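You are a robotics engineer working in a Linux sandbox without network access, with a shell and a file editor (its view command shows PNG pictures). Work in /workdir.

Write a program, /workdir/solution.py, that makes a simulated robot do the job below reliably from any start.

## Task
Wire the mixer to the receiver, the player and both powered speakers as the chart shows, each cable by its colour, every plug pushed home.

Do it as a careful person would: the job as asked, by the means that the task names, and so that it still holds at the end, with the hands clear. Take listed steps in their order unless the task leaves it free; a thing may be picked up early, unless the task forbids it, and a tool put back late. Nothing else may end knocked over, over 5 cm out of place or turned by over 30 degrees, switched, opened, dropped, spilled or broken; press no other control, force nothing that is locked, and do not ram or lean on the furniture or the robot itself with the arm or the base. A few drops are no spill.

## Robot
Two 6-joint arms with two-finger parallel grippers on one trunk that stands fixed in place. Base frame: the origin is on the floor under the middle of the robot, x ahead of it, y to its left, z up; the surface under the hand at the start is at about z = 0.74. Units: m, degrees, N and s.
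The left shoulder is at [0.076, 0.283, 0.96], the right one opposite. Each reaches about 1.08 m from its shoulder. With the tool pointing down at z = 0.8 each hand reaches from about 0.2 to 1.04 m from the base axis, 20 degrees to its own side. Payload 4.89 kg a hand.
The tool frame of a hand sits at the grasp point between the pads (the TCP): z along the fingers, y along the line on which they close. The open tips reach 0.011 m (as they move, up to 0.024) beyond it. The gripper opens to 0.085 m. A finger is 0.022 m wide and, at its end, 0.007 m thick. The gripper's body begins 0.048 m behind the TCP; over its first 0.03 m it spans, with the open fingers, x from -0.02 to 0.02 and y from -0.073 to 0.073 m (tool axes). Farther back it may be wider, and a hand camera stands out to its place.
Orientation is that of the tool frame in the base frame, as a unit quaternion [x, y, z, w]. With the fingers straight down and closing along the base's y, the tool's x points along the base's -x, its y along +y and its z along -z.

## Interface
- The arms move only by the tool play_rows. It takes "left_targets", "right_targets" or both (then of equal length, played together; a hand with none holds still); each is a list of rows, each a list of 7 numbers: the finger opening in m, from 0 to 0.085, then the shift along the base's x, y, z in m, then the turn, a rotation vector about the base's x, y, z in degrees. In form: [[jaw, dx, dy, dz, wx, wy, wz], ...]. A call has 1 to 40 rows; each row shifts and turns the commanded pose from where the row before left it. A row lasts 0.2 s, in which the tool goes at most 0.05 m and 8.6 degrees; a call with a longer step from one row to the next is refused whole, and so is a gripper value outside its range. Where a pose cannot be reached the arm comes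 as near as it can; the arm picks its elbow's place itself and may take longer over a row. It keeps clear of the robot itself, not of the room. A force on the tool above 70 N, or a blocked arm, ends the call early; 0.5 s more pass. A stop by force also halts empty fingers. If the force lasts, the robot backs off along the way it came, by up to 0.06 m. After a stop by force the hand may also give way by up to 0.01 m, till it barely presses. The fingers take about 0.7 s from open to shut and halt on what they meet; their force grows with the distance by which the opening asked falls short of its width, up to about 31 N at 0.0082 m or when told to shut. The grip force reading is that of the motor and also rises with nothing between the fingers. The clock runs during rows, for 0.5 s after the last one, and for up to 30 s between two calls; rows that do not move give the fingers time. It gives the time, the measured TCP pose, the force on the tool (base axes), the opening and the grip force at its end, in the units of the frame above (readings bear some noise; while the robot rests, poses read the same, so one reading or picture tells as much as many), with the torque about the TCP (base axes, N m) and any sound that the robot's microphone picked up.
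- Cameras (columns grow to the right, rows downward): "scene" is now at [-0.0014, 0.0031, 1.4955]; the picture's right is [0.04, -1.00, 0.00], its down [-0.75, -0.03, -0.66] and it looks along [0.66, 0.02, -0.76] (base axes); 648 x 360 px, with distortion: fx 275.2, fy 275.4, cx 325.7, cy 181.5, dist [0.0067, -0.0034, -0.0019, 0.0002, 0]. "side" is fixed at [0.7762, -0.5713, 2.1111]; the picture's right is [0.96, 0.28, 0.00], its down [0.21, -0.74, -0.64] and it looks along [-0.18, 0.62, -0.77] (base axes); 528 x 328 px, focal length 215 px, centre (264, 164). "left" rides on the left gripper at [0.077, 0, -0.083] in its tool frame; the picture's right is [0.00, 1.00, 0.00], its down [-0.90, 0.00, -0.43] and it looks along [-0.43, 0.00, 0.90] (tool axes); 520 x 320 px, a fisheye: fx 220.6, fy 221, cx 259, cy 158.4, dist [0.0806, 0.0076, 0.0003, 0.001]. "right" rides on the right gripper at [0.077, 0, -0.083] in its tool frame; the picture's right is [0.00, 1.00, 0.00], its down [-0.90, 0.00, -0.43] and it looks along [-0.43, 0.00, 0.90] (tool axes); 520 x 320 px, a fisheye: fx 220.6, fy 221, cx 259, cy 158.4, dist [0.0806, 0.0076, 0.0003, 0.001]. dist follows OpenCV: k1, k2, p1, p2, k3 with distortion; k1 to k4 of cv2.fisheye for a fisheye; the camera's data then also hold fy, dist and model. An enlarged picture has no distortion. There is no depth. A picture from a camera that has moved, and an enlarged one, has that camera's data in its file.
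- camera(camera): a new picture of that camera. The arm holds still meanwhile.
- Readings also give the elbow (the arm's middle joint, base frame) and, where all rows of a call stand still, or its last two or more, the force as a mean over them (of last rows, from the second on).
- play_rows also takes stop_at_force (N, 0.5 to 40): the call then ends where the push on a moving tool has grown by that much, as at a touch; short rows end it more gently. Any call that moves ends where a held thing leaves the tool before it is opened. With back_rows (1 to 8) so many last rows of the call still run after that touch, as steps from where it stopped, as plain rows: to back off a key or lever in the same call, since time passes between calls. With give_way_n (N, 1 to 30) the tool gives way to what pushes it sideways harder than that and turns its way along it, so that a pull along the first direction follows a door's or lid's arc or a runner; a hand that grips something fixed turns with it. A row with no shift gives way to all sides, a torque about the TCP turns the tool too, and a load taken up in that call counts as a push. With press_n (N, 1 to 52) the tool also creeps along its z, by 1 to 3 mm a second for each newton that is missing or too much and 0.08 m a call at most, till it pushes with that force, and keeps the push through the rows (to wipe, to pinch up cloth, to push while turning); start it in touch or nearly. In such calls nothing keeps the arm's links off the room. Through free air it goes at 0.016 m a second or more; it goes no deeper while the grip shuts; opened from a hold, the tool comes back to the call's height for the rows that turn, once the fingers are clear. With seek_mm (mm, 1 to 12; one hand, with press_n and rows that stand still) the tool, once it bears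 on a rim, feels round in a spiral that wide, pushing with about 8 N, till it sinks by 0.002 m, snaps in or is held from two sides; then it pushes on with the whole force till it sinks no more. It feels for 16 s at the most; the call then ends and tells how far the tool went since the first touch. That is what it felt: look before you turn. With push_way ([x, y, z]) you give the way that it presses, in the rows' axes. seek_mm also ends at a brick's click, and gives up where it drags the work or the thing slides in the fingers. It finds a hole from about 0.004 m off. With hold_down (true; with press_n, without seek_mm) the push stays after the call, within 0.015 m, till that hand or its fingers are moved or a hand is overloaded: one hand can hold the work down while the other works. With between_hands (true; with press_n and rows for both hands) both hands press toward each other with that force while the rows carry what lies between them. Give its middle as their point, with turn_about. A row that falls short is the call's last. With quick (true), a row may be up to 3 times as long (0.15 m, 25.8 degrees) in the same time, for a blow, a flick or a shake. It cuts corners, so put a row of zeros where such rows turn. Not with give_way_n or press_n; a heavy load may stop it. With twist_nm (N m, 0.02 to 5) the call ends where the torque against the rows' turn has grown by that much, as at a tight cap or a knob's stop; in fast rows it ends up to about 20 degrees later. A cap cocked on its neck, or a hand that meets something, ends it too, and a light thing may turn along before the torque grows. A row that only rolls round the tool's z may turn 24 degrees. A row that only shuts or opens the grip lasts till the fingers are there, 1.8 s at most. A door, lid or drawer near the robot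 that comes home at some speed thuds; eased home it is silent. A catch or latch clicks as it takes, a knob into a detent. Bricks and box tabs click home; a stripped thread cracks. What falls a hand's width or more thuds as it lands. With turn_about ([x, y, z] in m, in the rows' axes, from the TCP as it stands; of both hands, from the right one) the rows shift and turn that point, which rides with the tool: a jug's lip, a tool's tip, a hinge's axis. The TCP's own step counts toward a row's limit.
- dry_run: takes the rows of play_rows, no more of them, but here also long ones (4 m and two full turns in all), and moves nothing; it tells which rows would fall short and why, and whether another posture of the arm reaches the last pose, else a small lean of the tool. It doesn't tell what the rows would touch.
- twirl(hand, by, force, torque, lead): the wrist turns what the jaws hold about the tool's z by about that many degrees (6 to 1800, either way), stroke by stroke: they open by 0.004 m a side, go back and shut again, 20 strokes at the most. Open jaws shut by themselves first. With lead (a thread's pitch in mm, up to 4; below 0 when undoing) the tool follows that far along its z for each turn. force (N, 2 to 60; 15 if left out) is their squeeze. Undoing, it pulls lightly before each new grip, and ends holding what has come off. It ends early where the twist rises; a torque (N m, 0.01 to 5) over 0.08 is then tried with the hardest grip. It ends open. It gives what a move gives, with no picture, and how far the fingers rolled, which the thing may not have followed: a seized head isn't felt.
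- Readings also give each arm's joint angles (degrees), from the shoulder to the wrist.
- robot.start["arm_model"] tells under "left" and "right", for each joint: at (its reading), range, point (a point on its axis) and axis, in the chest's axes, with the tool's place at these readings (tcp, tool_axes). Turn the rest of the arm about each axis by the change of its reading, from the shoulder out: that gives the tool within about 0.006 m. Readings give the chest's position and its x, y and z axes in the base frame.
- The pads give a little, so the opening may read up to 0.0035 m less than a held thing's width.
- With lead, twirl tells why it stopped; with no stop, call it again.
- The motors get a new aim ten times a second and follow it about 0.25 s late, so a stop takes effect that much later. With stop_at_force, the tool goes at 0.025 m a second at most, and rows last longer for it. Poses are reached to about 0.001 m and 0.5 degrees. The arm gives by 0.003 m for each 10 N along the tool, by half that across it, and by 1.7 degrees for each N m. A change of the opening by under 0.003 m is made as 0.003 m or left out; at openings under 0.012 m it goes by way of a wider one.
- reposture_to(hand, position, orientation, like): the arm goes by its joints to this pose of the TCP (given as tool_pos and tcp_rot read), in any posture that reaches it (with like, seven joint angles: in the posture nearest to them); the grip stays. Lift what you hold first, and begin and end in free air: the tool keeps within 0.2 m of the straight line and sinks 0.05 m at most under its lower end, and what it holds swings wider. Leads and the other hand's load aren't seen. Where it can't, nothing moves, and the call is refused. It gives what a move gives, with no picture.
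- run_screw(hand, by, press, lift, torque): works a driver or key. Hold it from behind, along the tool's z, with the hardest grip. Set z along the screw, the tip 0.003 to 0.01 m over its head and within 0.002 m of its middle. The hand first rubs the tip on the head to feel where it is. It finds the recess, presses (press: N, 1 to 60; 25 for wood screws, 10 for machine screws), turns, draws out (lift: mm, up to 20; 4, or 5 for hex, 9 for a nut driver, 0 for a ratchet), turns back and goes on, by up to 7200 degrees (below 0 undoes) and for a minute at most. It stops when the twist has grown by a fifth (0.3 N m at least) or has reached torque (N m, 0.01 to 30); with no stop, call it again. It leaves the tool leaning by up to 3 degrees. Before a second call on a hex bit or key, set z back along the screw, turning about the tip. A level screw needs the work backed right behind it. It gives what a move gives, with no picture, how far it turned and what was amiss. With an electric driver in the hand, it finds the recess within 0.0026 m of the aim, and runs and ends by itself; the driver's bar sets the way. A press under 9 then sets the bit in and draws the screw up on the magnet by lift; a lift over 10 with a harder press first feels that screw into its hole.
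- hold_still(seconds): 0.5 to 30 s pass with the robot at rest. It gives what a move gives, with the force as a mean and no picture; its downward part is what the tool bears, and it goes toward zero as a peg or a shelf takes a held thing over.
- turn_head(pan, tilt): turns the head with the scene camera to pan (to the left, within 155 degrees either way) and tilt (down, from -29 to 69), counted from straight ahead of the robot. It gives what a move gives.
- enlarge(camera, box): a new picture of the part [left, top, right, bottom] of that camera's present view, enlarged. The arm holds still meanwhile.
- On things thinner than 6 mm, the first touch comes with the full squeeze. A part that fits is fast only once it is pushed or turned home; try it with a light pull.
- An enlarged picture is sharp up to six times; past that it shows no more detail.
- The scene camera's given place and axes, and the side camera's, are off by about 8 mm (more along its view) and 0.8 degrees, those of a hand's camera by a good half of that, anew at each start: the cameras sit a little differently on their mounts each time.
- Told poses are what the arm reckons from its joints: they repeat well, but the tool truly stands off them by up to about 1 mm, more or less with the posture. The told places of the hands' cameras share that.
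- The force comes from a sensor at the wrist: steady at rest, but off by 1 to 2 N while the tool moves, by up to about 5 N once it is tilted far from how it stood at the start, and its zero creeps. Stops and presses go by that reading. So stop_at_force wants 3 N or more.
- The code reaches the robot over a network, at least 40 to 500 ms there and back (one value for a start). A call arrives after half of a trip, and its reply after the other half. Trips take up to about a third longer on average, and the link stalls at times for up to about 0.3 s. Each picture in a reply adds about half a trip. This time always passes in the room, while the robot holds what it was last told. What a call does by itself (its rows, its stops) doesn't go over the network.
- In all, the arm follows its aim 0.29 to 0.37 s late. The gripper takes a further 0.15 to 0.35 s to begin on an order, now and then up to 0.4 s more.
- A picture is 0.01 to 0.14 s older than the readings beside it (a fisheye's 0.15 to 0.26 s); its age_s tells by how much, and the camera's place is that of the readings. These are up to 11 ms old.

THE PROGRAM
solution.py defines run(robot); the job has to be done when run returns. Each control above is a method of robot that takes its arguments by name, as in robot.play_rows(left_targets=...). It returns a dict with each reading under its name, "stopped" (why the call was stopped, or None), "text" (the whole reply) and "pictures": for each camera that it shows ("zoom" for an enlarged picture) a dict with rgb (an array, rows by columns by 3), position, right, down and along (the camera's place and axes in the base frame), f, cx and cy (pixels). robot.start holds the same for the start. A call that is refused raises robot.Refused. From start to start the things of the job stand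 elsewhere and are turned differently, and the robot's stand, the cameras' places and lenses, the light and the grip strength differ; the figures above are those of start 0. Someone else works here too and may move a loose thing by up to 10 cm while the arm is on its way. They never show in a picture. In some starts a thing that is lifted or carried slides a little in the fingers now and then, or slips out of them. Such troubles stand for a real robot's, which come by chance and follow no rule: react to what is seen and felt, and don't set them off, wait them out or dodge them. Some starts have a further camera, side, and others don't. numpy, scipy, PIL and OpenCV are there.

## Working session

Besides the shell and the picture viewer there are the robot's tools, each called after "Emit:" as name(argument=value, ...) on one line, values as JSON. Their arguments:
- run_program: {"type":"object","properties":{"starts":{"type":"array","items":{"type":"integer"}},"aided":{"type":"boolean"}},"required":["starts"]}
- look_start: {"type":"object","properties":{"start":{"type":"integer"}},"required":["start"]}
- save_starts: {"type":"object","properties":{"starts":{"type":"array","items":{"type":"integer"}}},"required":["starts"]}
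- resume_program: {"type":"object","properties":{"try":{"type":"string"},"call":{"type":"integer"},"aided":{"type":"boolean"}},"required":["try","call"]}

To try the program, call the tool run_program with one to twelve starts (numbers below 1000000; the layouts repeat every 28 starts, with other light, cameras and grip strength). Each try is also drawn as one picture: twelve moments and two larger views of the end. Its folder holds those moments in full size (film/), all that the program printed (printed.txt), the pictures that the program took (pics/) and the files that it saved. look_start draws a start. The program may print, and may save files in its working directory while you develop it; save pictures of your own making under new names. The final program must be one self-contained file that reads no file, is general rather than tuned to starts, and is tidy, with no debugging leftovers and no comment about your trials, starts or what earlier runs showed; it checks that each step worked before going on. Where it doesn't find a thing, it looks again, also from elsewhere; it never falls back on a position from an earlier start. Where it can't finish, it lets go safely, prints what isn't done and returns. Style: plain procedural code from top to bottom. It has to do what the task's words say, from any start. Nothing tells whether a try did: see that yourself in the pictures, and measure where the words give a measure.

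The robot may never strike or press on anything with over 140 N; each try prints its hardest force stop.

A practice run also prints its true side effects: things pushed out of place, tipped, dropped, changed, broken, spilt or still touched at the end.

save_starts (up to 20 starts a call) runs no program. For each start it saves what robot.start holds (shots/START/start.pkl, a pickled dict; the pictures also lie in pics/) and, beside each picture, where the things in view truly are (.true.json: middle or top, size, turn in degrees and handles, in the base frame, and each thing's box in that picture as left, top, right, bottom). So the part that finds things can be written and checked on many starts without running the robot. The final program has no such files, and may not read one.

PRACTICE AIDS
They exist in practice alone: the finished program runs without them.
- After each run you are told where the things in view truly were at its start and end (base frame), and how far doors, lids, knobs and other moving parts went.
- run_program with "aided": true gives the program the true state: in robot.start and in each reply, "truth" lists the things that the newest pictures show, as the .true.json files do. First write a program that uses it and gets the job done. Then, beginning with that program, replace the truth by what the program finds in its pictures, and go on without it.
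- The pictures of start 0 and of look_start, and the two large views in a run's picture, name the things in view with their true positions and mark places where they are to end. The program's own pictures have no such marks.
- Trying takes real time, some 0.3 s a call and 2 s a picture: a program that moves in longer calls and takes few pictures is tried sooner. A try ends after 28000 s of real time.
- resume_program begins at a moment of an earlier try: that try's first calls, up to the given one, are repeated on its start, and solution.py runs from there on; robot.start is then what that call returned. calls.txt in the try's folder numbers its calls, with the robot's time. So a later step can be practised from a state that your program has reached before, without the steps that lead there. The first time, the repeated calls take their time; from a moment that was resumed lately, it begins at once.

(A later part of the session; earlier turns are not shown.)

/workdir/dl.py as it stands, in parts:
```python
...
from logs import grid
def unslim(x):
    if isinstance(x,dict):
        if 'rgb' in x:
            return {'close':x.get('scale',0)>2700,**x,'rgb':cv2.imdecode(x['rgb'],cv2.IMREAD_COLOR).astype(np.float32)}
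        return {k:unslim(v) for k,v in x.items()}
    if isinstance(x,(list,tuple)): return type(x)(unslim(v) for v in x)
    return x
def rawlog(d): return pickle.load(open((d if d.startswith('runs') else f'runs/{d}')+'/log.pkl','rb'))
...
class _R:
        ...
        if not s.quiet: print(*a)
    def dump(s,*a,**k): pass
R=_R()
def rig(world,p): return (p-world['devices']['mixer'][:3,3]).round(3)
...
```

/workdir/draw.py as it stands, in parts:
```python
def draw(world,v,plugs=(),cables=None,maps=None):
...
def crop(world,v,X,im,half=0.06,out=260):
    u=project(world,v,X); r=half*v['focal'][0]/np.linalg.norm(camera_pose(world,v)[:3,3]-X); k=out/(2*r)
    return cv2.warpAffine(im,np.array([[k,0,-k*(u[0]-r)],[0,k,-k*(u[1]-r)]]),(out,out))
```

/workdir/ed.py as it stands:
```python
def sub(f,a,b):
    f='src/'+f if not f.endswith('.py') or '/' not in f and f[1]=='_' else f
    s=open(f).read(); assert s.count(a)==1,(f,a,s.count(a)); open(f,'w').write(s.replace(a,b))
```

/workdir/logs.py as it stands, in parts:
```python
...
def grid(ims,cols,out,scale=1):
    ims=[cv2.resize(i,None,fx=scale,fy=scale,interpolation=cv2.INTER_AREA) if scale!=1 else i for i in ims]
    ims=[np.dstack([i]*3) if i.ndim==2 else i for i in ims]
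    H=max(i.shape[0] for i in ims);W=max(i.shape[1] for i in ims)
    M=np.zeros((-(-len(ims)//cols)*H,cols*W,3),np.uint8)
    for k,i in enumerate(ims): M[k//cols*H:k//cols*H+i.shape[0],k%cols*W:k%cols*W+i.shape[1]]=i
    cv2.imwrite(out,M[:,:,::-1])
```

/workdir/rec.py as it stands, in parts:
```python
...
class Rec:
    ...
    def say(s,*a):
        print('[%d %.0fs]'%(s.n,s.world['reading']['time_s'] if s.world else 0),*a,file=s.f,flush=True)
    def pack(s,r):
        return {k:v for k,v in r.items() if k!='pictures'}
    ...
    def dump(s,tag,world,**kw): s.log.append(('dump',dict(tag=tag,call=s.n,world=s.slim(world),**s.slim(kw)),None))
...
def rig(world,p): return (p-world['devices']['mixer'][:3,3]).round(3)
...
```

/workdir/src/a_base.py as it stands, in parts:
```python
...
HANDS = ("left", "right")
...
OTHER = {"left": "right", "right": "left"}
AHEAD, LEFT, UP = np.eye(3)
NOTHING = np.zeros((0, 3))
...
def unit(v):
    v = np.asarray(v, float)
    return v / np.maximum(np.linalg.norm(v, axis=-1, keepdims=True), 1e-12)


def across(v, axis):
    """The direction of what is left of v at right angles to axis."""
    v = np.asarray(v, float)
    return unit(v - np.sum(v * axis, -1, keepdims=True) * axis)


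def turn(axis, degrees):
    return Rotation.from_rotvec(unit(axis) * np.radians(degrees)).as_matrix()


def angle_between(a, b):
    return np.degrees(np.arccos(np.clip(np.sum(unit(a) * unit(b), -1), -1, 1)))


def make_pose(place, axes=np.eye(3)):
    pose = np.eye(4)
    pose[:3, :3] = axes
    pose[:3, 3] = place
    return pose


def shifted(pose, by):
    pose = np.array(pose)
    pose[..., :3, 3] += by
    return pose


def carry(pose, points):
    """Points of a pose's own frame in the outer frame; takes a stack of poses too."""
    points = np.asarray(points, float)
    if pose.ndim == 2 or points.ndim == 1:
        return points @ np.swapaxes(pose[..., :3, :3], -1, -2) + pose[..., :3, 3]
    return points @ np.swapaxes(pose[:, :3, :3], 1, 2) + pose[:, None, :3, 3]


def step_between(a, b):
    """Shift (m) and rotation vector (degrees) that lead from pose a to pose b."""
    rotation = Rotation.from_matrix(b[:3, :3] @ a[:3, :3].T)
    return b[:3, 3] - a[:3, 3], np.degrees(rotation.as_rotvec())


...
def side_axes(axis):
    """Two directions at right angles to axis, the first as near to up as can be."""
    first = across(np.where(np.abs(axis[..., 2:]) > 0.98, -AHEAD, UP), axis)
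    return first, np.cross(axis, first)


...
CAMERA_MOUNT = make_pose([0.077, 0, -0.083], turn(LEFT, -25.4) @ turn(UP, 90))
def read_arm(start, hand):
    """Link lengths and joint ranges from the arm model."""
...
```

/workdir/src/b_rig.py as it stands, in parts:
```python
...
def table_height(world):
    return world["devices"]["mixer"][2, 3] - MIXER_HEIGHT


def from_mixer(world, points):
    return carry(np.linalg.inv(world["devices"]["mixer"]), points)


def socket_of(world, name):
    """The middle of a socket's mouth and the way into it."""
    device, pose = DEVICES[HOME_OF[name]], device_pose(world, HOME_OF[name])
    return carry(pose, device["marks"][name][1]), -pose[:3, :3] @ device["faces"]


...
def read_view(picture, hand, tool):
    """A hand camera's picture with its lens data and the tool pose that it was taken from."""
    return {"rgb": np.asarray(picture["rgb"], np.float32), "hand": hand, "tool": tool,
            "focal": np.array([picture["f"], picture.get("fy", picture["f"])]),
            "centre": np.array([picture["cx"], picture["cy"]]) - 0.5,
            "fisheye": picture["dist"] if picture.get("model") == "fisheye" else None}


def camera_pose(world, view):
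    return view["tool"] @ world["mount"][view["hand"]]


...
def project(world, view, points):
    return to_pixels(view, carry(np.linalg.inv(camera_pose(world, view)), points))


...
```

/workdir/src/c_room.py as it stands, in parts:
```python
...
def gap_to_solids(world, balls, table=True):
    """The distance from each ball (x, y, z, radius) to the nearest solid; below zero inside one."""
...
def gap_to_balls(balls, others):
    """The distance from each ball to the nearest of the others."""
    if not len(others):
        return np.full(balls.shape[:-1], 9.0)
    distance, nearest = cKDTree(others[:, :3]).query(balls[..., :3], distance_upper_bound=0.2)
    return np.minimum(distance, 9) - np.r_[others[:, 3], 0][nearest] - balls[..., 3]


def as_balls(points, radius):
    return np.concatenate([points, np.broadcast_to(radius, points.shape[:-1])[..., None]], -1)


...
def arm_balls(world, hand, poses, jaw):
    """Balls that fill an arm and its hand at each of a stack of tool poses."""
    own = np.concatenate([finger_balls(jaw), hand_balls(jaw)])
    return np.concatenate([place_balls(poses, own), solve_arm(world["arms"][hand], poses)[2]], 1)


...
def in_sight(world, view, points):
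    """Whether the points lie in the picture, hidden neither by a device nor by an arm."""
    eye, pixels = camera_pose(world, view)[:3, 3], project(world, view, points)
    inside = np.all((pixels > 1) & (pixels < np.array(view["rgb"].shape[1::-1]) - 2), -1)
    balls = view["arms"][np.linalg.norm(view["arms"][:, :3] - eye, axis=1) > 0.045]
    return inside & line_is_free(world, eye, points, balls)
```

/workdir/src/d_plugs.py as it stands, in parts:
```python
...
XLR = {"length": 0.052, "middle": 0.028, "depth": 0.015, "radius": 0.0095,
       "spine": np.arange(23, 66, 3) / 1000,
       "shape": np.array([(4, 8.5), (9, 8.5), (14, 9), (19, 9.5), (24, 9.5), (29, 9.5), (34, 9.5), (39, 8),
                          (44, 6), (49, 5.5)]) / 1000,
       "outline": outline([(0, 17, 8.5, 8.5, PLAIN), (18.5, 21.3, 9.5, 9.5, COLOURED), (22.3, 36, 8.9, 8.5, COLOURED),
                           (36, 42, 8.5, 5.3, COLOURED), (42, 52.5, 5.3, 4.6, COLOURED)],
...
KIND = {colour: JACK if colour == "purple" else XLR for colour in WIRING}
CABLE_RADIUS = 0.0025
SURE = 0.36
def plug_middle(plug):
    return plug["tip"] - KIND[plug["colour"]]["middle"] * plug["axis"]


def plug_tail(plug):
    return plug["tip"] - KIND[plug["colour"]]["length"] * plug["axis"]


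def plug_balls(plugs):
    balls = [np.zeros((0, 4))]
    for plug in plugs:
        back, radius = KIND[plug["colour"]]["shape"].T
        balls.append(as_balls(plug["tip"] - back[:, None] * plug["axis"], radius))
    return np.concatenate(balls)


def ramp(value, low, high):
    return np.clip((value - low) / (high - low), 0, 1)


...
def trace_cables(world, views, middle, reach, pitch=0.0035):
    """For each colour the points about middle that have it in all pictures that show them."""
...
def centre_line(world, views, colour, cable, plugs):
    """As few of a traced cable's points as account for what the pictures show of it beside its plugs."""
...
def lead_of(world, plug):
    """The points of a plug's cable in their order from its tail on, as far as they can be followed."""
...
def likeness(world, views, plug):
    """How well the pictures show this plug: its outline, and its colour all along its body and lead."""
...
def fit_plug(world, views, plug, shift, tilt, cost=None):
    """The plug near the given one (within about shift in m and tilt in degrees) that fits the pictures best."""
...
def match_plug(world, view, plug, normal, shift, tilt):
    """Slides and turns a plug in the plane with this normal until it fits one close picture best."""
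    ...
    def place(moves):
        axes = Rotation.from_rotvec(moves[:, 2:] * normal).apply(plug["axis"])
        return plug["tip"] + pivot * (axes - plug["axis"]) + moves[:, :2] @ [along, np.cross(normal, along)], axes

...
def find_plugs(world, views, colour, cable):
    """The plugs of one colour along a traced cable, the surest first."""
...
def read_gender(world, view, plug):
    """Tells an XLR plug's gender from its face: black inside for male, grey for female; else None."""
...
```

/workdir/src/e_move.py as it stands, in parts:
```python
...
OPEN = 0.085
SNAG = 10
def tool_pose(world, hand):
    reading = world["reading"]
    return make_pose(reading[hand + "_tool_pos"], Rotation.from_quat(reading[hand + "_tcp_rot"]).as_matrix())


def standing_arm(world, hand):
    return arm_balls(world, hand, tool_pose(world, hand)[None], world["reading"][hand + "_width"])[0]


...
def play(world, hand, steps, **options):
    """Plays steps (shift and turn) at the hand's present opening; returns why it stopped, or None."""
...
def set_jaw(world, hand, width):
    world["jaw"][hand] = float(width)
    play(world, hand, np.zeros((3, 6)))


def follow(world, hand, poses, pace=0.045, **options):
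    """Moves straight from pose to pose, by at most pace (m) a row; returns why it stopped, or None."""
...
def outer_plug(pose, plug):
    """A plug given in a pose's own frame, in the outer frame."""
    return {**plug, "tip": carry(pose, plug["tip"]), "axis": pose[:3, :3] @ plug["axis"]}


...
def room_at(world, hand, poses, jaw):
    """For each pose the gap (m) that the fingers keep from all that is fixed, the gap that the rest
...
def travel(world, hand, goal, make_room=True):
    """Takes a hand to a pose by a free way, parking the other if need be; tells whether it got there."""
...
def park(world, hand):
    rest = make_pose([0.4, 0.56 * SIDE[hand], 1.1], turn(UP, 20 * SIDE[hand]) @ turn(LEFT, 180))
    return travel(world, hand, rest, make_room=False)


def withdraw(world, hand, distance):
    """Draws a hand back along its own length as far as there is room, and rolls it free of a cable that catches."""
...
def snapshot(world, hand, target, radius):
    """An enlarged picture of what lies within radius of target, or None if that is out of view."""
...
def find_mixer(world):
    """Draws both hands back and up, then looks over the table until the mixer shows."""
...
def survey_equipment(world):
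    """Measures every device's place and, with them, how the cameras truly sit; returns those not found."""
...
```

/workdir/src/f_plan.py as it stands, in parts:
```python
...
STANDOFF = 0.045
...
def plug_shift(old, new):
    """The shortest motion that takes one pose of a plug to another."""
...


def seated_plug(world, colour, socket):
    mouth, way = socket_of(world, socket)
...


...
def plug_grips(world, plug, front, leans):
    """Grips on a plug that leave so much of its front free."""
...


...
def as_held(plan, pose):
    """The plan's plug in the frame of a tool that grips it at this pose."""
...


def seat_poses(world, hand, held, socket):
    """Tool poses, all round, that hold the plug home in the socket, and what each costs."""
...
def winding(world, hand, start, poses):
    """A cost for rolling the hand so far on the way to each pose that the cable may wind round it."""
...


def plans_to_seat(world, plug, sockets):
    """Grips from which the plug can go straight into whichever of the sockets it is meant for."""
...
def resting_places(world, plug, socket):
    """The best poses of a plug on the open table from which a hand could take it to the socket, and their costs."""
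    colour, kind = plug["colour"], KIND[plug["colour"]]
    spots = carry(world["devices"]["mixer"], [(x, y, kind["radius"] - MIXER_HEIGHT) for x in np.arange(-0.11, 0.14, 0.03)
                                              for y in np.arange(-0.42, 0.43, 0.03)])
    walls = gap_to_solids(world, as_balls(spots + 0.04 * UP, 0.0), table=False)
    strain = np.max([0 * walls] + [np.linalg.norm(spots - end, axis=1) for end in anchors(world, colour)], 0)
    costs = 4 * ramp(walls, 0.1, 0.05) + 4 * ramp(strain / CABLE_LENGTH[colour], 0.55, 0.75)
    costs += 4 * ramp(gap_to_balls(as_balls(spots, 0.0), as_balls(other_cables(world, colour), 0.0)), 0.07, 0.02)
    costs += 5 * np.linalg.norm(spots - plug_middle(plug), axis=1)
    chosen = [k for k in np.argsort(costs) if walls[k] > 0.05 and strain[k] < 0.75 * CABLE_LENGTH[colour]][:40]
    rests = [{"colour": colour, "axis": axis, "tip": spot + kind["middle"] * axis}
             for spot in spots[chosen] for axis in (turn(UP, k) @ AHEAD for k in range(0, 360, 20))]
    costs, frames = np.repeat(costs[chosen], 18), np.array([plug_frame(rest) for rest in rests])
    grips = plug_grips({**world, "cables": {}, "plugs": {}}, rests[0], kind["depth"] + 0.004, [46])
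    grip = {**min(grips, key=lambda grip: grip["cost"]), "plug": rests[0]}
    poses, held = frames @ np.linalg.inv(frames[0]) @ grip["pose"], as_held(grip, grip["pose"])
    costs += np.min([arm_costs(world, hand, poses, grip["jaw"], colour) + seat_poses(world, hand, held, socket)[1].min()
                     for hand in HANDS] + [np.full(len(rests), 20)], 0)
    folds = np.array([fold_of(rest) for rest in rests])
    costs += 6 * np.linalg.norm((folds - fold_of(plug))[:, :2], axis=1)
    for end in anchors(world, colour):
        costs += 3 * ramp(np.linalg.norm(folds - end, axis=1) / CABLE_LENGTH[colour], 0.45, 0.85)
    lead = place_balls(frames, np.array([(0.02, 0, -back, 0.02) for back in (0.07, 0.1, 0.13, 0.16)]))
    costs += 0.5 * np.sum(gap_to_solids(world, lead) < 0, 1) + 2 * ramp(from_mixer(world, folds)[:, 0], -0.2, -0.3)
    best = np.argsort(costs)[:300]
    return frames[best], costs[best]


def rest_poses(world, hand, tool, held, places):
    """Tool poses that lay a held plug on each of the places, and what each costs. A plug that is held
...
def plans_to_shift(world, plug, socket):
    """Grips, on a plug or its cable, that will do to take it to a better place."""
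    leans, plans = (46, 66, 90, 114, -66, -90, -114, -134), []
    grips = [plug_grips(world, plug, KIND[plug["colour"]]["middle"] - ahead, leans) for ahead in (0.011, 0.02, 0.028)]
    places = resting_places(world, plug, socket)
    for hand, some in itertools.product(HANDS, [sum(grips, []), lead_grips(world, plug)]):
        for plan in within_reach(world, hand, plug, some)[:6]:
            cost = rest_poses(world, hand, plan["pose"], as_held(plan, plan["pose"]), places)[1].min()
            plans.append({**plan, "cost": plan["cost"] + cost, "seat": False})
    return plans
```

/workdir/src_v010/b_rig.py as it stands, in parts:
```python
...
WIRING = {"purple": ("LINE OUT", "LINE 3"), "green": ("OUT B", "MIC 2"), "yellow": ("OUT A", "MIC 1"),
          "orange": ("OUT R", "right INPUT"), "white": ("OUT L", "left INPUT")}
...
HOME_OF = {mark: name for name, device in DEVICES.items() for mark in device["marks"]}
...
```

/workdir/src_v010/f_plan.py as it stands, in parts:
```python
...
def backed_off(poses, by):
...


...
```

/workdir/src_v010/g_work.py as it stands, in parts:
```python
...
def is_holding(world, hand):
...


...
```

```bash
cd /workdir && cat > src/g_track.py <<'E'


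# ---------------------------------------------------------------- keeping track of the cables

SEARCH_SPOTS = [(0.03, 0.22, -0.03), (0.03, -0.22, -0.03), (0.06, 0, 0.02), (-0.15, 0.15, -0.03), (-0.15, -0.15, -0.03),
                (0.05, 0.45, -0.03), (0.05, -0.45, -0.03)]


def open_sockets(world, colour):
    return [socket for socket in WIRING[colour] if socket not in world["seated"]]


def settled(world, plug):
    """The plug, at its exact height and level if it lies flat on the table."""
    kind, middle = KIND[plug["colour"]], plug_middle(plug)
    level = table_height(world) + kind["radius"]
    if middle[2] > level + 0.002 or abs(plug["axis"][2]) > 0.07:
        return plug
    axis = across(plug["axis"], UP)
    return {**plug, "axis": axis, "tip": np.r_[middle[:2], level] + kind["middle"] * axis}


def credit(world, plug):
    """How far a sighted plug can be believed: more if a cable leaves it, less if a close look has denied it."""
    denied = sum(np.linalg.norm(place - plug_middle(plug)) < 0.008 for place in world["denied"])
    return plug["quality"] + 0.1 * (len(lead_of(world, plug)) > 4) - 0.2 * denied


def survey_cables(world, middle, swing=0):
    """Looks at the place from three sides and brings the record of cables and loose plugs up to date."""
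    middle, views = np.array(middle), []
    while gap_to_solids(world, as_balls(middle[None], 0.015))[0] < 0:
        middle += [-0.005, 0, 0.003]
    for way in ((0.15, 0.55, 1), (0.15, -0.55, 1), (-0.65, 0, 1), (0, 0, 1), (-1, 0.6, 1), (-1, -0.6, 1)):
        view = look(world, HANDS, middle, 0.21, turn(UP, swing) @ way, 0.38) if len(views) < 3 else None
        views += [view] if view else []
    if len(views) < 2:
        return

    def unseen(points):
        shown = np.sum([in_sight(world, view, points) for view in views], 0) >= 2
        return ~shown | (np.abs(points - middle).max(-1) > 0.235)

    for colour, cable in trace_cables(world, views, middle, 0.24).items():
        wanted = len(open_sockets(world, colour))
        found = [settled(world, plug) for plug in find_plugs(world, views, colour, cable)] if wanted else []
        line = centre_line(world, views, colour, cable, found + list(world["seated"].values()))
        old = world["cables"].get(colour, NOTHING)
        world["cables"][colour] = np.concatenate([line, old[unseen(old)]])
        found += [plug for plug in world["plugs"].get(colour, []) if unseen(plug_balls([plug])[:, :3]).any()
                  and gap_to_balls(plug_balls([plug]), plug_balls(found)).min() > -0.007]
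        found = sorted(found, key=lambda plug: -credit(world, plug))[:wanted]
        world["plugs"][colour] = [plug for plug in found if credit(world, plug) > SURE + 0.07]
        if world["plugs"][colour]:
            world["last seen"][colour] = np.mean([plug_middle(plug) for plug in world["plugs"][colour]], 0)
    R.say('survey', rig(world, middle), len(views), {c: [round(float(p['quality']), 2) for p in P] for c, P in world['plugs'].items() if P})  # dev
    R.dump('survey', world, views=views, mid=middle)  # dev


def forget(world, colour, near):
    """Drops the record of a cable that has been moved, and notes where to look for it."""
    world["plugs"][colour] = []
    world["cables"].pop(colour, None)
    world["last seen"][colour] = near


def unseen_plug(world, colour):
    """A guess, as a list of one or none, at a plug that doesn't show: where its cable is lost from sight."""
    known = [plug for plug in [*world["seated"].values(), *world["plugs"][colour]] if plug["colour"] == colour]
    path = lead_of(world, known[0]) if known else NOTHING
    if len(path) < 12:
        return []
    axis = unit(path[-1] - path[-4])
    return [{"colour": colour, "tip": path[-1] + KIND[colour]["length"] * axis, "axis": axis,
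             "lead": np.linalg.norm(np.diff(path, axis=0), axis=1).sum()}]


def locate(world, colour):
    """Finds a cable's loose plugs afresh: first where they were last, then along the cable, then all over."""
    if colour in world["stuck"]:
        return [world["stuck"].pop(colour)]
    spots = list(carry(world["devices"]["mixer"], SEARCH_SPOTS))
    last = world["last seen"].get(colour, spots[0])
    spots = [last + 0.2 * (spots[2] - last)] + sorted(spots, key=lambda spot: np.linalg.norm(spot - last))
    forget(world, colour, last)
    guess = []
    for count in range(len(spots)):
        spot = plug_middle(guess[0]) if guess and count == 1 else spots.pop(0)
        survey_cables(world, spot, (0, 40, -40)[(count + world["tries"][colour] // 3) % 3])
        if len(world["plugs"][colour]) == len(open_sockets(world, colour)):
            return world["plugs"][colour]
        guess = unseen_plug(world, colour)
        if (world["plugs"][colour] and count >= 1) or (guess and count >= 3):
            break
    return world["plugs"][colour] + guess


def look_at_face(world, hands, plug, way):
    """The gender that a close picture of an XLR plug's face shows, or None."""
    low = plug["tip"] - 0.008 * side_axes(plug["axis"])[0] + 0.002 * plug["axis"]
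    view = look(world, hands, low, 0.055, way, 0.22)
    gender = view and read_gender(world, view, plug)
    R.say('face', plug['colour'], rig(world, plug['tip']), bool(view), gender)  # dev
    if view: R.dump('face', world, views=[view], plugs=[plug])  # dev
    return gender


def tell_genders(world, plugs):
    """Notes the genders of an XLR cable's loose plugs, if one of their faces can be seen."""
    for plug in plugs:
        if "quality" in plug and not any(other.get("gender") for other in plugs):
            plug["gender"] = look_at_face(world, HANDS, plug, plug["axis"] + 0.9 * side_axes(plug["axis"])[0])
    for plug, other in itertools.permutations(plugs, 2):
        if other.get("gender"):
            plug["gender"] = "male" if other["gender"] == "female" else "female"


def sockets_for(world, plug):
    """The free sockets that this plug may be meant for."""
    output, inlet = WIRING[plug["colour"]]
    free = open_sockets(world, plug["colour"])
    if "socket" in plug:
        return [plug["socket"]]
    return {"female": [output], "male": [inlet]}.get(plug.get("gender"), free) if len(free) > 1 else free


def review_socket(world, views, socket, slack):
    """Sets the record of a socket by what the pictures show; a plug that was home may seem to stand out by slack."""
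    colour = world["pushed"][socket]
    home = seated_plug(world, colour, socket)
    plugs = [{**home, "tip": home["tip"] - out * home["axis"]} for out in np.arange(0, KIND[colour]["depth"], 0.001)]
    plug = fit_plug(world, views, max(plugs, key=lambda plug: likeness(world, views, plug)), 0.001, 2)
    out, was_home = (home["tip"] - plug["tip"]) @ home["axis"], world["seated"].pop(socket, None)
    there = plug["quality"] > (0.14 if was_home else 0.3)
    R.say('review', socket, round(plug['quality'], 2), round(out * 1000, 1))  # dev
    if there and out < (slack if was_home else 0.0015):
        world["seated"][socket] = home
    elif there:
        world["stuck"][colour] = {**plug, "socket": socket}
    elif was_home:
        forget(world, colour, plug_tail(home))


def review_sockets(world, slack):
    """Looks whether the plugs that have been pushed in are home, stuck half way or gone."""
    world["heard"].clear()
    for names in (("left speaker",), ("mixer", "receiver", "player"), ("right speaker",)):
        sockets = [socket for socket in world["pushed"] if HOME_OF[socket] in names]
        if sockets:
            places = np.array([plug_middle(seated_plug(world, world["pushed"][socket], socket)) for socket in sockets])
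            middle = (places.min(0) + places.max(0)) / 2
            radius = max(np.linalg.norm(places - middle, axis=1).max() + 0.03, 0.1)
            ways = ((-0.6, 0.7, 0.7), (-0.6, -0.7, 0.7), (-1, 0, 0.8))
            views = [view for view in (look(world, HANDS, middle, radius, way, 0.36) for way in ways) if view]
            for socket in sockets if len(views) > 1 else ():
                review_socket(world, views, socket, slack)
            R.dump('review', world, views=views, plugs=list(world['seated'].values()))  # dev
E
cat > src/h_work.py <<'E'


# ---------------------------------------------------------------- handling plugs

def held_plug(world, hand):
    return outer_plug(tool_pose(world, hand), world["held"][hand])


def let_go(world, hand, distance):
    """Opens the fingers a little and draws the hand back."""
    width = world["held"].pop(hand)["width"]
    set_jaw(world, hand, min(max(world["reading"][hand + "_width"] + 0.008, width + 0.008, 0.018), OPEN))
    withdraw(world, hand, distance)


def check_place(world, hand, plug):
    """The plug as the hand's camera sees it now from close by, or None if it isn't there."""
    view = snapshot(world, hand, plug_middle(plug), 0.05)
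    sight = across(camera_pose(world, view)[:3, 3] - plug["tip"], plug["axis"])
    seen = match_plug(world, view, plug, sight, 0.002, 4)
    R.say('check', round(seen['quality'], 2), (seen['tip'] - plug['tip']) * 1000)  # dev
    R.dump('check', world, views=[view], plugs=[seen])  # dev
    if seen["quality"] > 0.34:
        return settled(world, seen)
    world["denied"].append(plug_middle(plug))
    return None


def reach_for(world, hand, pose, width):
    """Slides the open fingers to a grip, feeling their way; tells whether they got there."""
    fingers, rest, _ = room_at(world, hand, pose[None], width)
    if min(fingers[0], rest[0]) < -0.004:
        R.say('pick: no room', fingers, rest)  # dev
        return False
    pose = backed_off(pose, -0.002) if width == 2 * CABLE_RADIUS else shifted(pose, max(0, -fingers[0]) * UP)
    if follow(world, hand, [backed_off(pose, 0.03), pose], 0.004, stop_at_force=6):
        follow(world, hand, [backed_off(tool_pose(world, hand), 0.0006)])
    R.say('reached', (tool_pose(world, hand)[:3, 3] - pose[:3, 3]) * 1000, world['reading'][hand + '_ft_force'])  # dev
    return np.linalg.norm(tool_pose(world, hand)[:3, 3] - pose[:3, 3]) < 0.006


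def pick_up(world, plan):
    """Takes a plug, or its cable, in the planned grip and lifts it a little; tells whether it is held."""
    hand, pose, plug, by_cable = plan["hand"], plan["pose"], plan["plug"], plan["width"] == 2 * CABLE_RADIUS
    world["tried"].append(pose)
    world["jaw"][hand] = float(plan["jaw"])
    if gap_to_balls(arm_balls(world, hand, pose[None], plan["jaw"]), standing_arm(world, OTHER[hand])).min() < 0.02:
        park(world, OTHER[hand])
    if not travel(world, hand, backed_off(pose, STANDOFF)):
        R.say('pick: no travel')  # dev
        return False
    seen = plug if by_cable else check_place(world, hand, plug)
    if not seen or not reach_for(world, hand, plug_shift(plug, seen) @ pose, plan["width"]):
        R.say('pick: not reached' if seen else 'pick: not there')  # dev
        withdraw(world, hand, STANDOFF)
        return False
    set_jaw(world, hand, 0)
    R.say('shut', world['reading'][hand + '_width'], world['reading'][hand + '_grasp_force'], world['reading'][hand + '_ft_force'])  # dev
    pose = tool_pose(world, hand)
    held = world["held"][hand] = as_held({**plan, "plug": seen}, pose)
    if not by_cable:
        held.update(tip=held["tip"] * [1, 0, 1], axis=unit(held["axis"] * [1, 0, 1]))
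    if is_holding(world, hand) and "socket" in plug:
        pull_out(world, hand, plug["socket"])
    elif is_holding(world, hand):
        follow(world, hand, [shifted(backed_off(pose, 0.012), 0.02 * UP)], stop_at_force=SNAG)
    if not is_holding(world, hand):
        R.say('pick: not held', world['reading'][hand + '_width'])  # dev
        let_go(world, hand, STANDOFF)
    return hand in world["held"]


def rematch(world, view, plug, normal, shift, tilt):
    """Matches a held plug to a picture, and searches farther off if it seems to have slid."""
    near = match_plug(world, view, plug, normal, shift, tilt)
    if near["quality"] > 0.4:
        return near
    far = match_plug(world, view, match_plug(world, view, plug, normal, 0.005, 2.5 * tilt), normal, 0.001, 3)
    return far if far["quality"] > near["quality"] + 0.06 else near


def measure_held(world, hand, from_side):
    """Sees how the plug sits in the fingers, by the hand's own camera and perhaps the other one."""
    tool, plug = tool_pose(world, hand), held_plug(world, hand)
    middle, side = plug["tip"] - 0.02 * plug["axis"], tool[:3, 1]
    view = snapshot(world, hand, middle, 0.045)
    views = [view]  # dev
    seen = rematch(world, view, plug, np.cross(side, plug["axis"]), 0.002, 2)
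    q = [round(seen['quality'], 2)]  # dev
    way = side * np.sign(side @ (world["arms"][OTHER[hand]]["base"] - middle + 0.6 * UP)) + 0.3 * UP
    view = from_side and look(world, [OTHER[hand]], middle, 0.05, way, 0.28, 35)
    if view:
        views.append(view)  # dev
        sideways = rematch(world, view, seen if seen["quality"] > 0.22 else plug, side, 0.0015, 6)
        q.append(round(sideways['quality'], 2))  # dev
        seen = sideways if sideways["quality"] > 0.22 else seen
    R.say('held', '/'.join(map(str, q)), (seen['tip'] - plug['tip']) @ tool[:3, :3] * 1000, angle_between(seen['axis'], plug['axis']).round(1), world['reading'][hand + '_width'], world['reading'][hand + '_ft_force'])  # dev
    R.dump('held', world, views=views, plugs=[seen], hand=hand)  # dev
    if seen["quality"] > 0.22:
        world["held"][hand] = outer_plug(np.linalg.inv(tool), seen)
    return seen["quality"] > 0.22


def gender_in_hand(world, hand):
    """Holds the plug up in the open for the other hand's camera to see its face."""
    tip = held_plug(world, hand)["tip"]
    spot = carry(world["devices"]["mixer"], [0.03, 0.2 * np.sign(from_mixer(world, tip)[1]), 0.05])
    travel(world, hand, shifted(tool_pose(world, hand), spot - tip))
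    for rise in (0.5, 0.1):
        if is_holding(world, hand) and measure_held(world, hand, False) and not world["held"][hand].get("gender"):
            plug = held_plug(world, hand)
            world["held"][hand]["gender"] = look_at_face(world, [OTHER[hand]], plug, plug["axis"] + rise * UP)


def bring_to(world, hand, socket):
    """Carries the held plug to just before the socket; tells whether it got there."""
    held = world["held"][hand]
    poses, costs = seat_poses(world, hand, held, socket)
    costs += winding(world, hand, tool_pose(world, hand), poses)
    before = -(KIND[held["colour"]]["depth"] + 0.016) * socket_of(world, socket)[1]
    for _ in range(3):
        best = np.argmin(costs)
        if np.isfinite(costs[best]) and travel(world, hand, shifted(poses[best], before)):
            R.say('brought', socket, round(costs[best], 1), poses[best][:3, 2].round(2))  # dev
            return True
        R.say('bring failed', round(costs[best], 1), is_holding(world, hand))  # dev
        costs[angle_between(poses[:, :3, 1], poses[best, :3, 1]) < 20] = np.inf
    return False


def tilted(pose, point, axis, degrees):
    return shifted(make_pose(0, turn(axis, degrees)) @ shifted(pose, -point), point)


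def line_up(world, hand, socket):
    """Measures the held plug and returns the tool pose that puts it home, or None if there is no room for that."""
    home = seated_plug(world, world["held"][hand]["colour"], socket)
    for again in (True, False):
        if not (is_holding(world, hand) and measure_held(world, hand, True)):
            break
        pose = plug_shift(held_plug(world, hand), home) @ tool_pose(world, hand)
        fingers, rest, _ = room_at(world, hand, pose[None], world["reading"][hand + "_width"])
        if fingers[0] > -0.003 and rest[0] > 0:
            return pose
        R.say('push: no room', fingers, rest)  # dev
        if not (again and bring_to(world, hand, socket)):
            break
    return None


def pull_out(world, hand, socket):
    """Draws the held plug straight out of the socket."""
    mouth, way = socket_of(world, socket)
    heard = set(world["heard"])
    inside = (held_plug(world, hand)["tip"] - mouth) @ way
    follow(world, hand, [shifted(tool_pose(world, hand), -(inside + 0.016) * way)], 0.005)
    world["heard"] = heard


def push_home(world, hand, socket):
    """Feels the held plug into the socket and pushes, rocking it if it jams, until it snaps; tells whether it did."""
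    colour = world["held"][hand]["colour"]
    home, depth = seated_plug(world, colour, socket), KIND[colour]["depth"]
    mouth, way = socket_of(world, socket)
    for force, lean in ((22, 4), (26, 6), (30, 1)):
        pose = line_up(world, hand, socket)
        if pose is None:
            return False
        # The push cocks a short plug in the socket, so it starts out leaning the other way.
        leaning = tilted(pose, home["tip"], pose[:3, 1], lean * (KIND[colour] is XLR))
        start = leaning if room_at(world, hand, leaning[None], world["jaw"][hand])[1][0] > 0 else pose
        follow(world, hand, [shifted(start, -(depth + gap) * way) for gap in (0.009, 0.003)], stop_at_force=SNAG)
        world["heard"].discard("snap")
        world["pushed"][socket] = colour
        play(world, hand, np.zeros((3, 6)), press_n=force, seek_mm=4, push_way=way.tolist())
        R.say('pushed', force, ((held_plug(world, hand)['tip'] - home['tip']) * 1000).round(1), (step_between(pose, tool_pose(world, hand))[1] @ pose[:3, 1]).round(1), world['reading'][hand + '_ft_force'])  # dev
        plug = held_plug(world, hand)
        if "snap" not in world["heard"] and is_holding(world, hand) and (plug["tip"] - mouth) @ way > 0.005:
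            straight = plug_shift(plug, {**plug, "axis": way}) @ tool_pose(world, hand)
            rocking = [tilted(straight, mouth, turn(way, k) @ pose[:3, 1], 2.5) for k in range(0, 720, 45)]
            follow(world, hand, [straight, *rocking, straight], press_n=force, push_way=way.tolist())
            R.say('rocked', ((held_plug(world, hand)['tip'] - home['tip']) * 1000).round(1), world['reading'][hand + '_ft_force'])  # dev
        if "snap" in world["heard"]:
            world["seated"][socket] = home
            return True
        if is_holding(world, hand):
            pull_out(world, hand, socket)
        if not is_holding(world, hand):
            world["heard"].add("pop")
    return False


def lay_down(world, hand, socket):
    """Lays the held plug where it is easy to take to its socket, or failing that straight down, and lets go."""
    if is_holding(world, hand):
        places = resting_places(world, held_plug(world, hand), socket)
        poses, costs = rest_poses(world, hand, tool_pose(world, hand), world["held"][hand], places)
        for _ in range(3):
            best = np.argmin(costs)
            if np.isfinite(costs[best]) and travel(world, hand, shifted(poses[best], 0.02 * UP)):
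                follow(world, hand, [poses[best]], stop_at_force=6)
                break
            costs[np.linalg.norm(poses[:, :3, 3] - poses[best, :3, 3], axis=1) < 0.05] = np.inf
        else:
            lower(world, hand)
    plug = held_plug(world, hand)
    R.say('laid', rig(world, plug['tip']), plug['axis'].round(2), is_holding(world, hand))  # dev
    let_go(world, hand, 0.07)
    forget(world, plug["colour"], np.r_[plug_tail(plug)[:2], table_height(world)])


def lower(world, hand):
    """Lowers what the hand holds until it touches something."""
    if is_holding(world, hand):
        height = held_plug(world, hand)["tip"][2] - table_height(world)
        follow(world, hand, [shifted(tool_pose(world, hand), -max(height - 0.01, 0) * UP)], stop_at_force=5)


# ---------------------------------------------------------------- the job

def cheapest(plans):
    return min(plans, key=lambda plan: plan["cost"], default={"cost": np.inf})


def choose_plan(world, plugs):
    """The best next step with a cable: a grip to plug one end in, or else to move one to a better place."""
    colour = plugs[0]["colour"]
    # Outputs come first; above all on the white cable, whose other end has to cross the mixer.
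    eagerness = 30 if colour == "white" and world["tries"][colour] < 6 else 2

    def ranked(plans, sockets):
        late = eagerness * (open_sockets(world, colour)[0] not in sockets)
        return [{**plan, "cost": plan["cost"] + late, "sockets": sockets} for plan in plans]

    plans = []
    for plug in plugs:
        sockets = sockets_for(world, plug)
        for choice in ([sockets] if KIND[colour] is XLR else [[socket] for socket in sockets]) * ("quality" in plug):
            plans += ranked(plans_to_seat(world, plug, choice), choice)
    R.say('direct', round(cheapest(plans)['cost'], 1))  # dev
    if cheapest(plans)["cost"] > 11:
        for plug in plugs:
            sockets = sockets_for(world, plug)
            plans += ranked([{**plan, "cost": plan["cost"] + 1} for plan in plans_to_shift(world, plug, sockets[0])], sockets)
    return cheapest(plans)


def work_on(world, colour):
    """One go at a cable: plugs one of its ends in, or moves one to where that can be done."""
    world["tries"][colour] += 1
    plugs = locate(world, colour)
    if not plugs:
        R.say('NOT FOUND', colour)  # dev
        world["tries"][colour] += 2
        return
    if KIND[colour] is XLR and len(sockets_for(world, plugs[0])) > 1:
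        tell_genders(world, plugs)
    plan = choose_plan(world, plugs)
    R.plan(world, plan)  # dev
    if not np.isfinite(plan["cost"]) or not pick_up(world, plan):
        return
    hand, sockets = plan["hand"], plan["sockets"]
    if plan["seat"] and len(sockets) > 1:
        gender_in_hand(world, hand)
        sockets = sockets_for(world, world["held"][hand])
        plan["seat"] = len(sockets) == 1 and sockets != ["left INPUT"]
    if plan["seat"] and bring_to(world, hand, sockets[0]) and push_home(world, hand, sockets[0]):
        R.say('SEATED', sockets[0])  # dev
        let_go(world, hand, 0.16)
        tail = plug_tail(world["seated"][sockets[0]])
        forget(world, colour, tail + 0.08 * unit(plan["plug"]["tip"] - tail))
    else:
        lay_down(world, hand, sockets[0])


def clear_channel(world):
    """Takes the speakers' plugs out from between mixer and receiver before other cables span that gap."""
    for _ in range(4):
        survey_cables(world, carry(world["devices"]["mixer"], [0.04, -0.17, -0.03]))
        plans = []
        for colour in ("white", "orange"):
            for plug in world["plugs"].get(colour, []):
                x, y, _ = from_mixer(world, plug["tip"])
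                if x > 0.03 and abs(y) < 0.115:
                    plans += plans_to_shift(world, plug, WIRING[colour][0])
        plan = cheapest(plans)
        if not np.isfinite(plan["cost"]):
            return
        R.plan(world, plan)  # dev
        if pick_up(world, plan):
            lay_down(world, plan["hand"], WIRING[plan["plug"]["colour"]][0])


def wire_up(world):
    """Works through the cables in rounds, with a look at all sockets after each round and whenever a plug pops."""
    clear_channel(world)
    for limit in (7, 12, 17):
        while todo := [colour for colour in WIRING if open_sockets(world, colour) and world["tries"][colour] < limit]:
            if world['reading']['time_s'] > R.limit: break  # dev
            work_on(world, todo[0])
            if "pop" in world["heard"]:
                review_sockets(world, 0.0025)
        review_sockets(world, 0.006)
        if world['reading']['time_s'] > R.limit: break  # dev
        if not any(open_sockets(world, colour) for colour in WIRING):
            break


def run(robot):
    start = robot.start
    world = {"robot": robot, "reading": start, "heard": set(), "jaw": dict.fromkeys(HANDS, OPEN),
             "arms": {hand: read_arm(start, hand) for hand in HANDS},
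             "lenses": {hand: read_view(start["pictures"][hand], hand, None) for hand in HANDS},
             "mount": dict.fromkeys(HANDS, CAMERA_MOUNT), "gains": {}, "devices": {},
             "cables": {}, "plugs": {}, "last seen": {}, "held": {}, "pushed": {}, "stuck": {}, "seated": {},
             "tries": dict.fromkeys(WIRING, 0), "tried": [], "denied": []}
    R.world = world  # dev
    if not find_mixer(world) or survey_equipment(world):
        print("The equipment wasn't found; nothing is wired.")
        return
    wire_up(world)
    for hand in HANDS:
        park(world, hand)
    missing = [f"{colour} cable to {socket}" for colour in WIRING for socket in open_sockets(world, colour)]
    print("Not done: " + ", ".join(missing) if missing else "All ten plugs are home.")
E
rm src/g_work.py
cat > e3.py <<'E'
from ed import sub
sub('f_plan.py','''    costs = 4 * ramp(walls, 0.1, 0.05) + 4 * ramp(strain / CABLE_LENGTH[colour], 0.55, 0.75)''','''    costs = 4 * ramp(walls, 0.1, 0.05) + 25 * np.maximum(strain / plug.get("lead", CABLE_LENGTH[colour]) - 0.55, 0)''')
sub('f_plan.py',''' if walls[k] > 0.05 and strain[k] < 0.75 * CABLE_LENGTH[colour]][:40]''',''' if walls[k] > 0.05][:40]''')
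sub('f_plan.py','''    grips = [plug_grips(world, plug, KIND[plug["colour"]]["middle"] - ahead, leans) for ahead in (0.011, 0.02, 0.028)]''','''    grips = [plug_grips(world, plug, KIND[plug["colour"]]["middle"] - ahead, leans)
             for ahead in (0.011, 0.02, 0.028) if "quality" in plug]''')
s=open('rec.py').read()
s=s.replace("    def pack(s,r):","""    limit=1700
    def plan(s,world,p):
        if not np.isfinite(p['cost']): return s.say('NO PLAN')
        q=p['plug']; s.say('GO' if p['seat'] else 'ASIDE' if p['width']>0.006 else 'DRAG',q['colour'],'+'.join(p.get('sockets',[])).replace(' ',''),p['hand'][0].upper(),round(p['cost'],1),int(p['lean']),rig(world,q['tip']),q['axis'].round(1),p['pose'][:3,2].round(2),round(p['jaw'],3))
    def pack(s,r):""")
open('rec.py','w').write(s)
s=open('dl.py').read()
s=s.replace("    def dump(s,*a,**k): pass","    def dump(s,*a,**k): pass\n"+"""    def plan(s,world,p):
        if not np.isfinite(p['cost']): return print('NO PLAN')
        q=p['plug']; print('GO' if p['seat'] else 'ASIDE' if p['width']>0.006 else 'DRAG',q['colour'],'+'.join(p.get('sockets',[])).replace(' ',''),p['hand'][0].upper(),round(p['cost'],1),int(p['lean']),rig(world,q['tip']),q['axis'].round(1),p['pose'][:3,2].round(2),round(p['jaw'],3))""")
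s=s.replace("def unslim(x):\n","def unslim(x):\n    if isinstance(x,dict) and 'seated' in x: x={'denied':[],'pushed':{},'stuck':{},**x}\n")
open('dl.py','w').write(s)
E
python3 e3.py; sh build.sh
cat > t23.py <<'E'
# replan on stored surveys
exec(open('dl.py').read()); R.quiet=True; np.set_printoptions(precision=3,suppress=True)
def resurvey(d):
    global look
    w=d['world']; V=list(d['views']); w['cables']={}; w['plugs']={}; w['tried']=[]
    look=lambda *a,**k: V.pop(0) if V else None
    survey_cables(w,d['mid']); return w
if __name__=='__main__':
  for a in sys.argv[1:]:
    r,call,c=a.split(':'); run_='%s_start%s'%tuple(r.split('/'))
    d=unslim([kw for n,kw,_ in rawlog(run_) if n=='dump' and kw['tag']=='survey' and kw['call']<=int(call)][-1]); w=resurvey(d)
    P=w['plugs'][c] or unseen_plug(w,c); t=time.process_time(); print(a,d['call'],[(round(p.get('quality',0),2),len(lead_of(w,p))) for p in P],end=' ')
    if not P: print(); continue
    plan=choose_plan(w,P); print('direct',R.last[1],'cpu %.1f'%(time.process_time()-t),end=' '); R.plan(w,plan)
    if np.isfinite(plan['cost']) and not plan['seat']:
        h=as_held(plan,plan['pose']); poses,costs=rest_poses(w,plan['hand'],plan['pose'],h,resting_places(w,plan['plug'],plan['sockets'][0])); q=outer_plug(poses[np.argmin(costs)],h)
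        print('     grip',rig(w,carry(plan['pose'],[0,0,.02])),'->',rig(w,q['tip']),q['axis'].round(1),costs.min().round(1))
E
OMP_NUM_THREADS=1 python3 t23.py 010/0:35:purple 010/0:57:purple 010/0:135:purple 010/0:147:green 010/0:416:white 010/1:80:purple 010/1:137:green 010/1:212:yellow 010/1:292:white 010/3:120:green 010/3:152:green 010/3:247:orange 011/2:35:yellow
```

```text
010/0:35:purple 35 [(np.float64(0.67), 52), (np.float64(0.66), 52)] direct 5.0 cpu 0.6 GO purple LINE3 L 5.0 46 [-0.023  0.176 -0.042] [-0.2 -1.   0. ] [-0.11 -0.69 -0.72] 0.027
010/0:57:purple 57 [(np.float64(0.57), 39)] direct inf cpu 1.7 ASIDE purple LINE3 R 11.7 -114 [ 0.025  0.193 -0.042] [-0.3  1.   0. ] [ 0.12 -0.39 -0.91] 0.027
     grip [ 0.035  0.161 -0.039] -> [ 0.048 -0.314 -0.04 ] [ 0.2 -1.   0. ] 5.4
010/0:135:purple 131 [(0, 4)] direct inf cpu 0.7 DRAG purple LINE3 R 17.3 -90 [ 0.184 -0.045  0.059] [0.6 0.4 0.7] [ 0.53  0.42 -0.74] 0.016
     grip [ 0.128 -0.084 -0.005] -> [ 0.143 -0.225  0.029] [ 0.7 -0.2  0.7] 9.6
010/0:147:green 143 [(np.float64(0.6), 43), (np.float64(0.54), 43)] direct inf cpu 2.0 ASIDE green OUTB+MIC2 L 6.4 114 [ 0.15   0.144 -0.04 ] [-0.5 -0.9  0. ] [ 0.2   0.35 -0.91] 0.032
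     grip [ 0.163  0.167 -0.041] -> [-0.042  0.282 -0.037] [-0.8 -0.6 -0. ] 3.0
010/0:416:white 414 [(np.float64(0.56), 28), (np.float64(0.44), 22)] direct 6.4 cpu 0.4 GO white OUTL+leftINPUT R 6.4 46 [ 0.077 -0.103 -0.04 ] [-0.3  1.   0. ] [-0.09  0.7  -0.71] 0.025
010/1:80:purple 76 [(np.float64(0.39), 19)] direct inf cpu 1.5 DRAG purple LINEOUT L 16.7 90 [-0.151  0.133 -0.044] [-1.   0.  -0.2] [ 0.38 -0.65 -0.66] 0.024
     grip [ 0.016  0.136 -0.008] -> [-0.153  0.225 -0.042] [-0.9  0.3 -0.2] 5.6
010/1:137:green 137 [] 
010/1:212:yellow 212 [(np.float64(0.39), 18)] direct inf cpu 2.1 ASIDE yellow MIC1 L 8.2 -134 [ 0.173  0.329 -0.029] [0.  0.9 0.4] [ 0.5  -0.46 -0.74] 0.025
     grip [ 0.173  0.324 -0.031] -> [ 0.094  0.298 -0.036] [-0.2  1.  -0. ] 4.8
010/1:292:white 290 [(np.float64(0.52), 6), (np.float64(0.47), 26)] direct 6.2 cpu 0.9 GO white OUTL+leftINPUT R 6.2 46 [-0.09  -0.181 -0.04 ] [0.2 1.  0. ] [ 0.15  0.68 -0.72] 0.032
010/3:120:green 117 [(0, 37)] direct inf cpu 1.8 DRAG green MIC2 L 12.8 60 [ 0.185  0.107 -0.021] [ 0.1  0.3 -0.9] [ 0.64 -0.53 -0.55] 0.024
     grip [0.174 0.074 0.069] -> [ 0.144  0.235 -0.047] [ 0.2  0.3 -0.9] 6.4
010/3:152:green 152 [(np.float64(0.61), 27)] direct inf cpu 2.2 ASIDE green MIC2 L 9.7 114 [ 0.091  0.141 -0.04 ] [-1.   0.1  0. ] [ 0.41 -0.03 -0.91] 0.032
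     grip [ 0.116  0.139 -0.041] -> [-0.077  0.219 -0.037] [-0.9  0.3 -0. ] 6.4
010/3:247:orange 247 [(np.float64(0.55), 52)] direct inf cpu 2.1 ASIDE orange rightINPUT R 7.4 114 [ 0.095 -0.194 -0.042] [-0.8 -0.5 -0.1] [ 0.41  0.26 -0.87] 0.032
     grip [ 0.116 -0.18  -0.04 ] -> [ 0.066 -0.327 -0.037] [-0.2 -1.   0. ] 3.9
011/2:35:yellow 35 [(np.float64(0.56), 44), (np.float64(0.53), 38)] direct 13.5 cpu 3.9 DRAG yellow OUTA+MIC1 L 6.8 60 [ 0.059  0.162 -0.04 ] [ 0.6 -0.8  0. ] [ 0.11 -0.39 -0.91] 0.024
     grip [ 0.022  0.217 -0.036] -> [ 0.024  0.216 -0.037] [ 0.5 -0.9 -0. ] 1.7
```

```bash
cd /workdir && cat > t24.py <<'E'
from t23 import *
import t23
ims=[]
for a in sys.argv[1:]:
    r,call,c,vs=a.split(':'); run_='%s_start%s'%tuple(r.split('/'))
    d=unslim([kw for n,kw,_ in rawlog(run_) if n=='dump' and kw['tag']=='survey' and kw['call']<=int(call)][-1]); old=d['world']['plugs'].get(c,[]); print([round(p['quality'],2) for p in old]); w=resurvey(d)
    P=[p for p in [*w['seated'].values(),*w['plugs'][c]] if p['colour']==c]; C=w['cables'][c]; print([round(p.get('quality',0),2) for p in P],[round(fit_plug(w,d['views'],p,0.002,4)['quality'],2) for p in old])
    for k in vs:
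        v=d['views'][int(k)]; im=draw(w,v,P,{c:C})
        for p,col in zip(P,[(255,0,0),(0,80,255)]): cv2.polylines(im,[np.round(project(w,v,lead_of(w,p))).astype(np.int32)],False,col,1)
        ims.append(crop(w,v,(C.min(0)+C.max(0))/2,im,0.15,400))
grid(ims,3,'v/a.png')
E
OMP_NUM_THREADS=1 python3 t24.py 010/1:137:green:012 010/1:292:white:012
```

```text
[np.float64(0.44)]
[0] [np.float64(0.34)]
[np.float64(0.53), np.float64(0.47)]
[np.float64(0.52), np.float64(0.47)] [np.float64(0.52), np.float64(0.47)]
```

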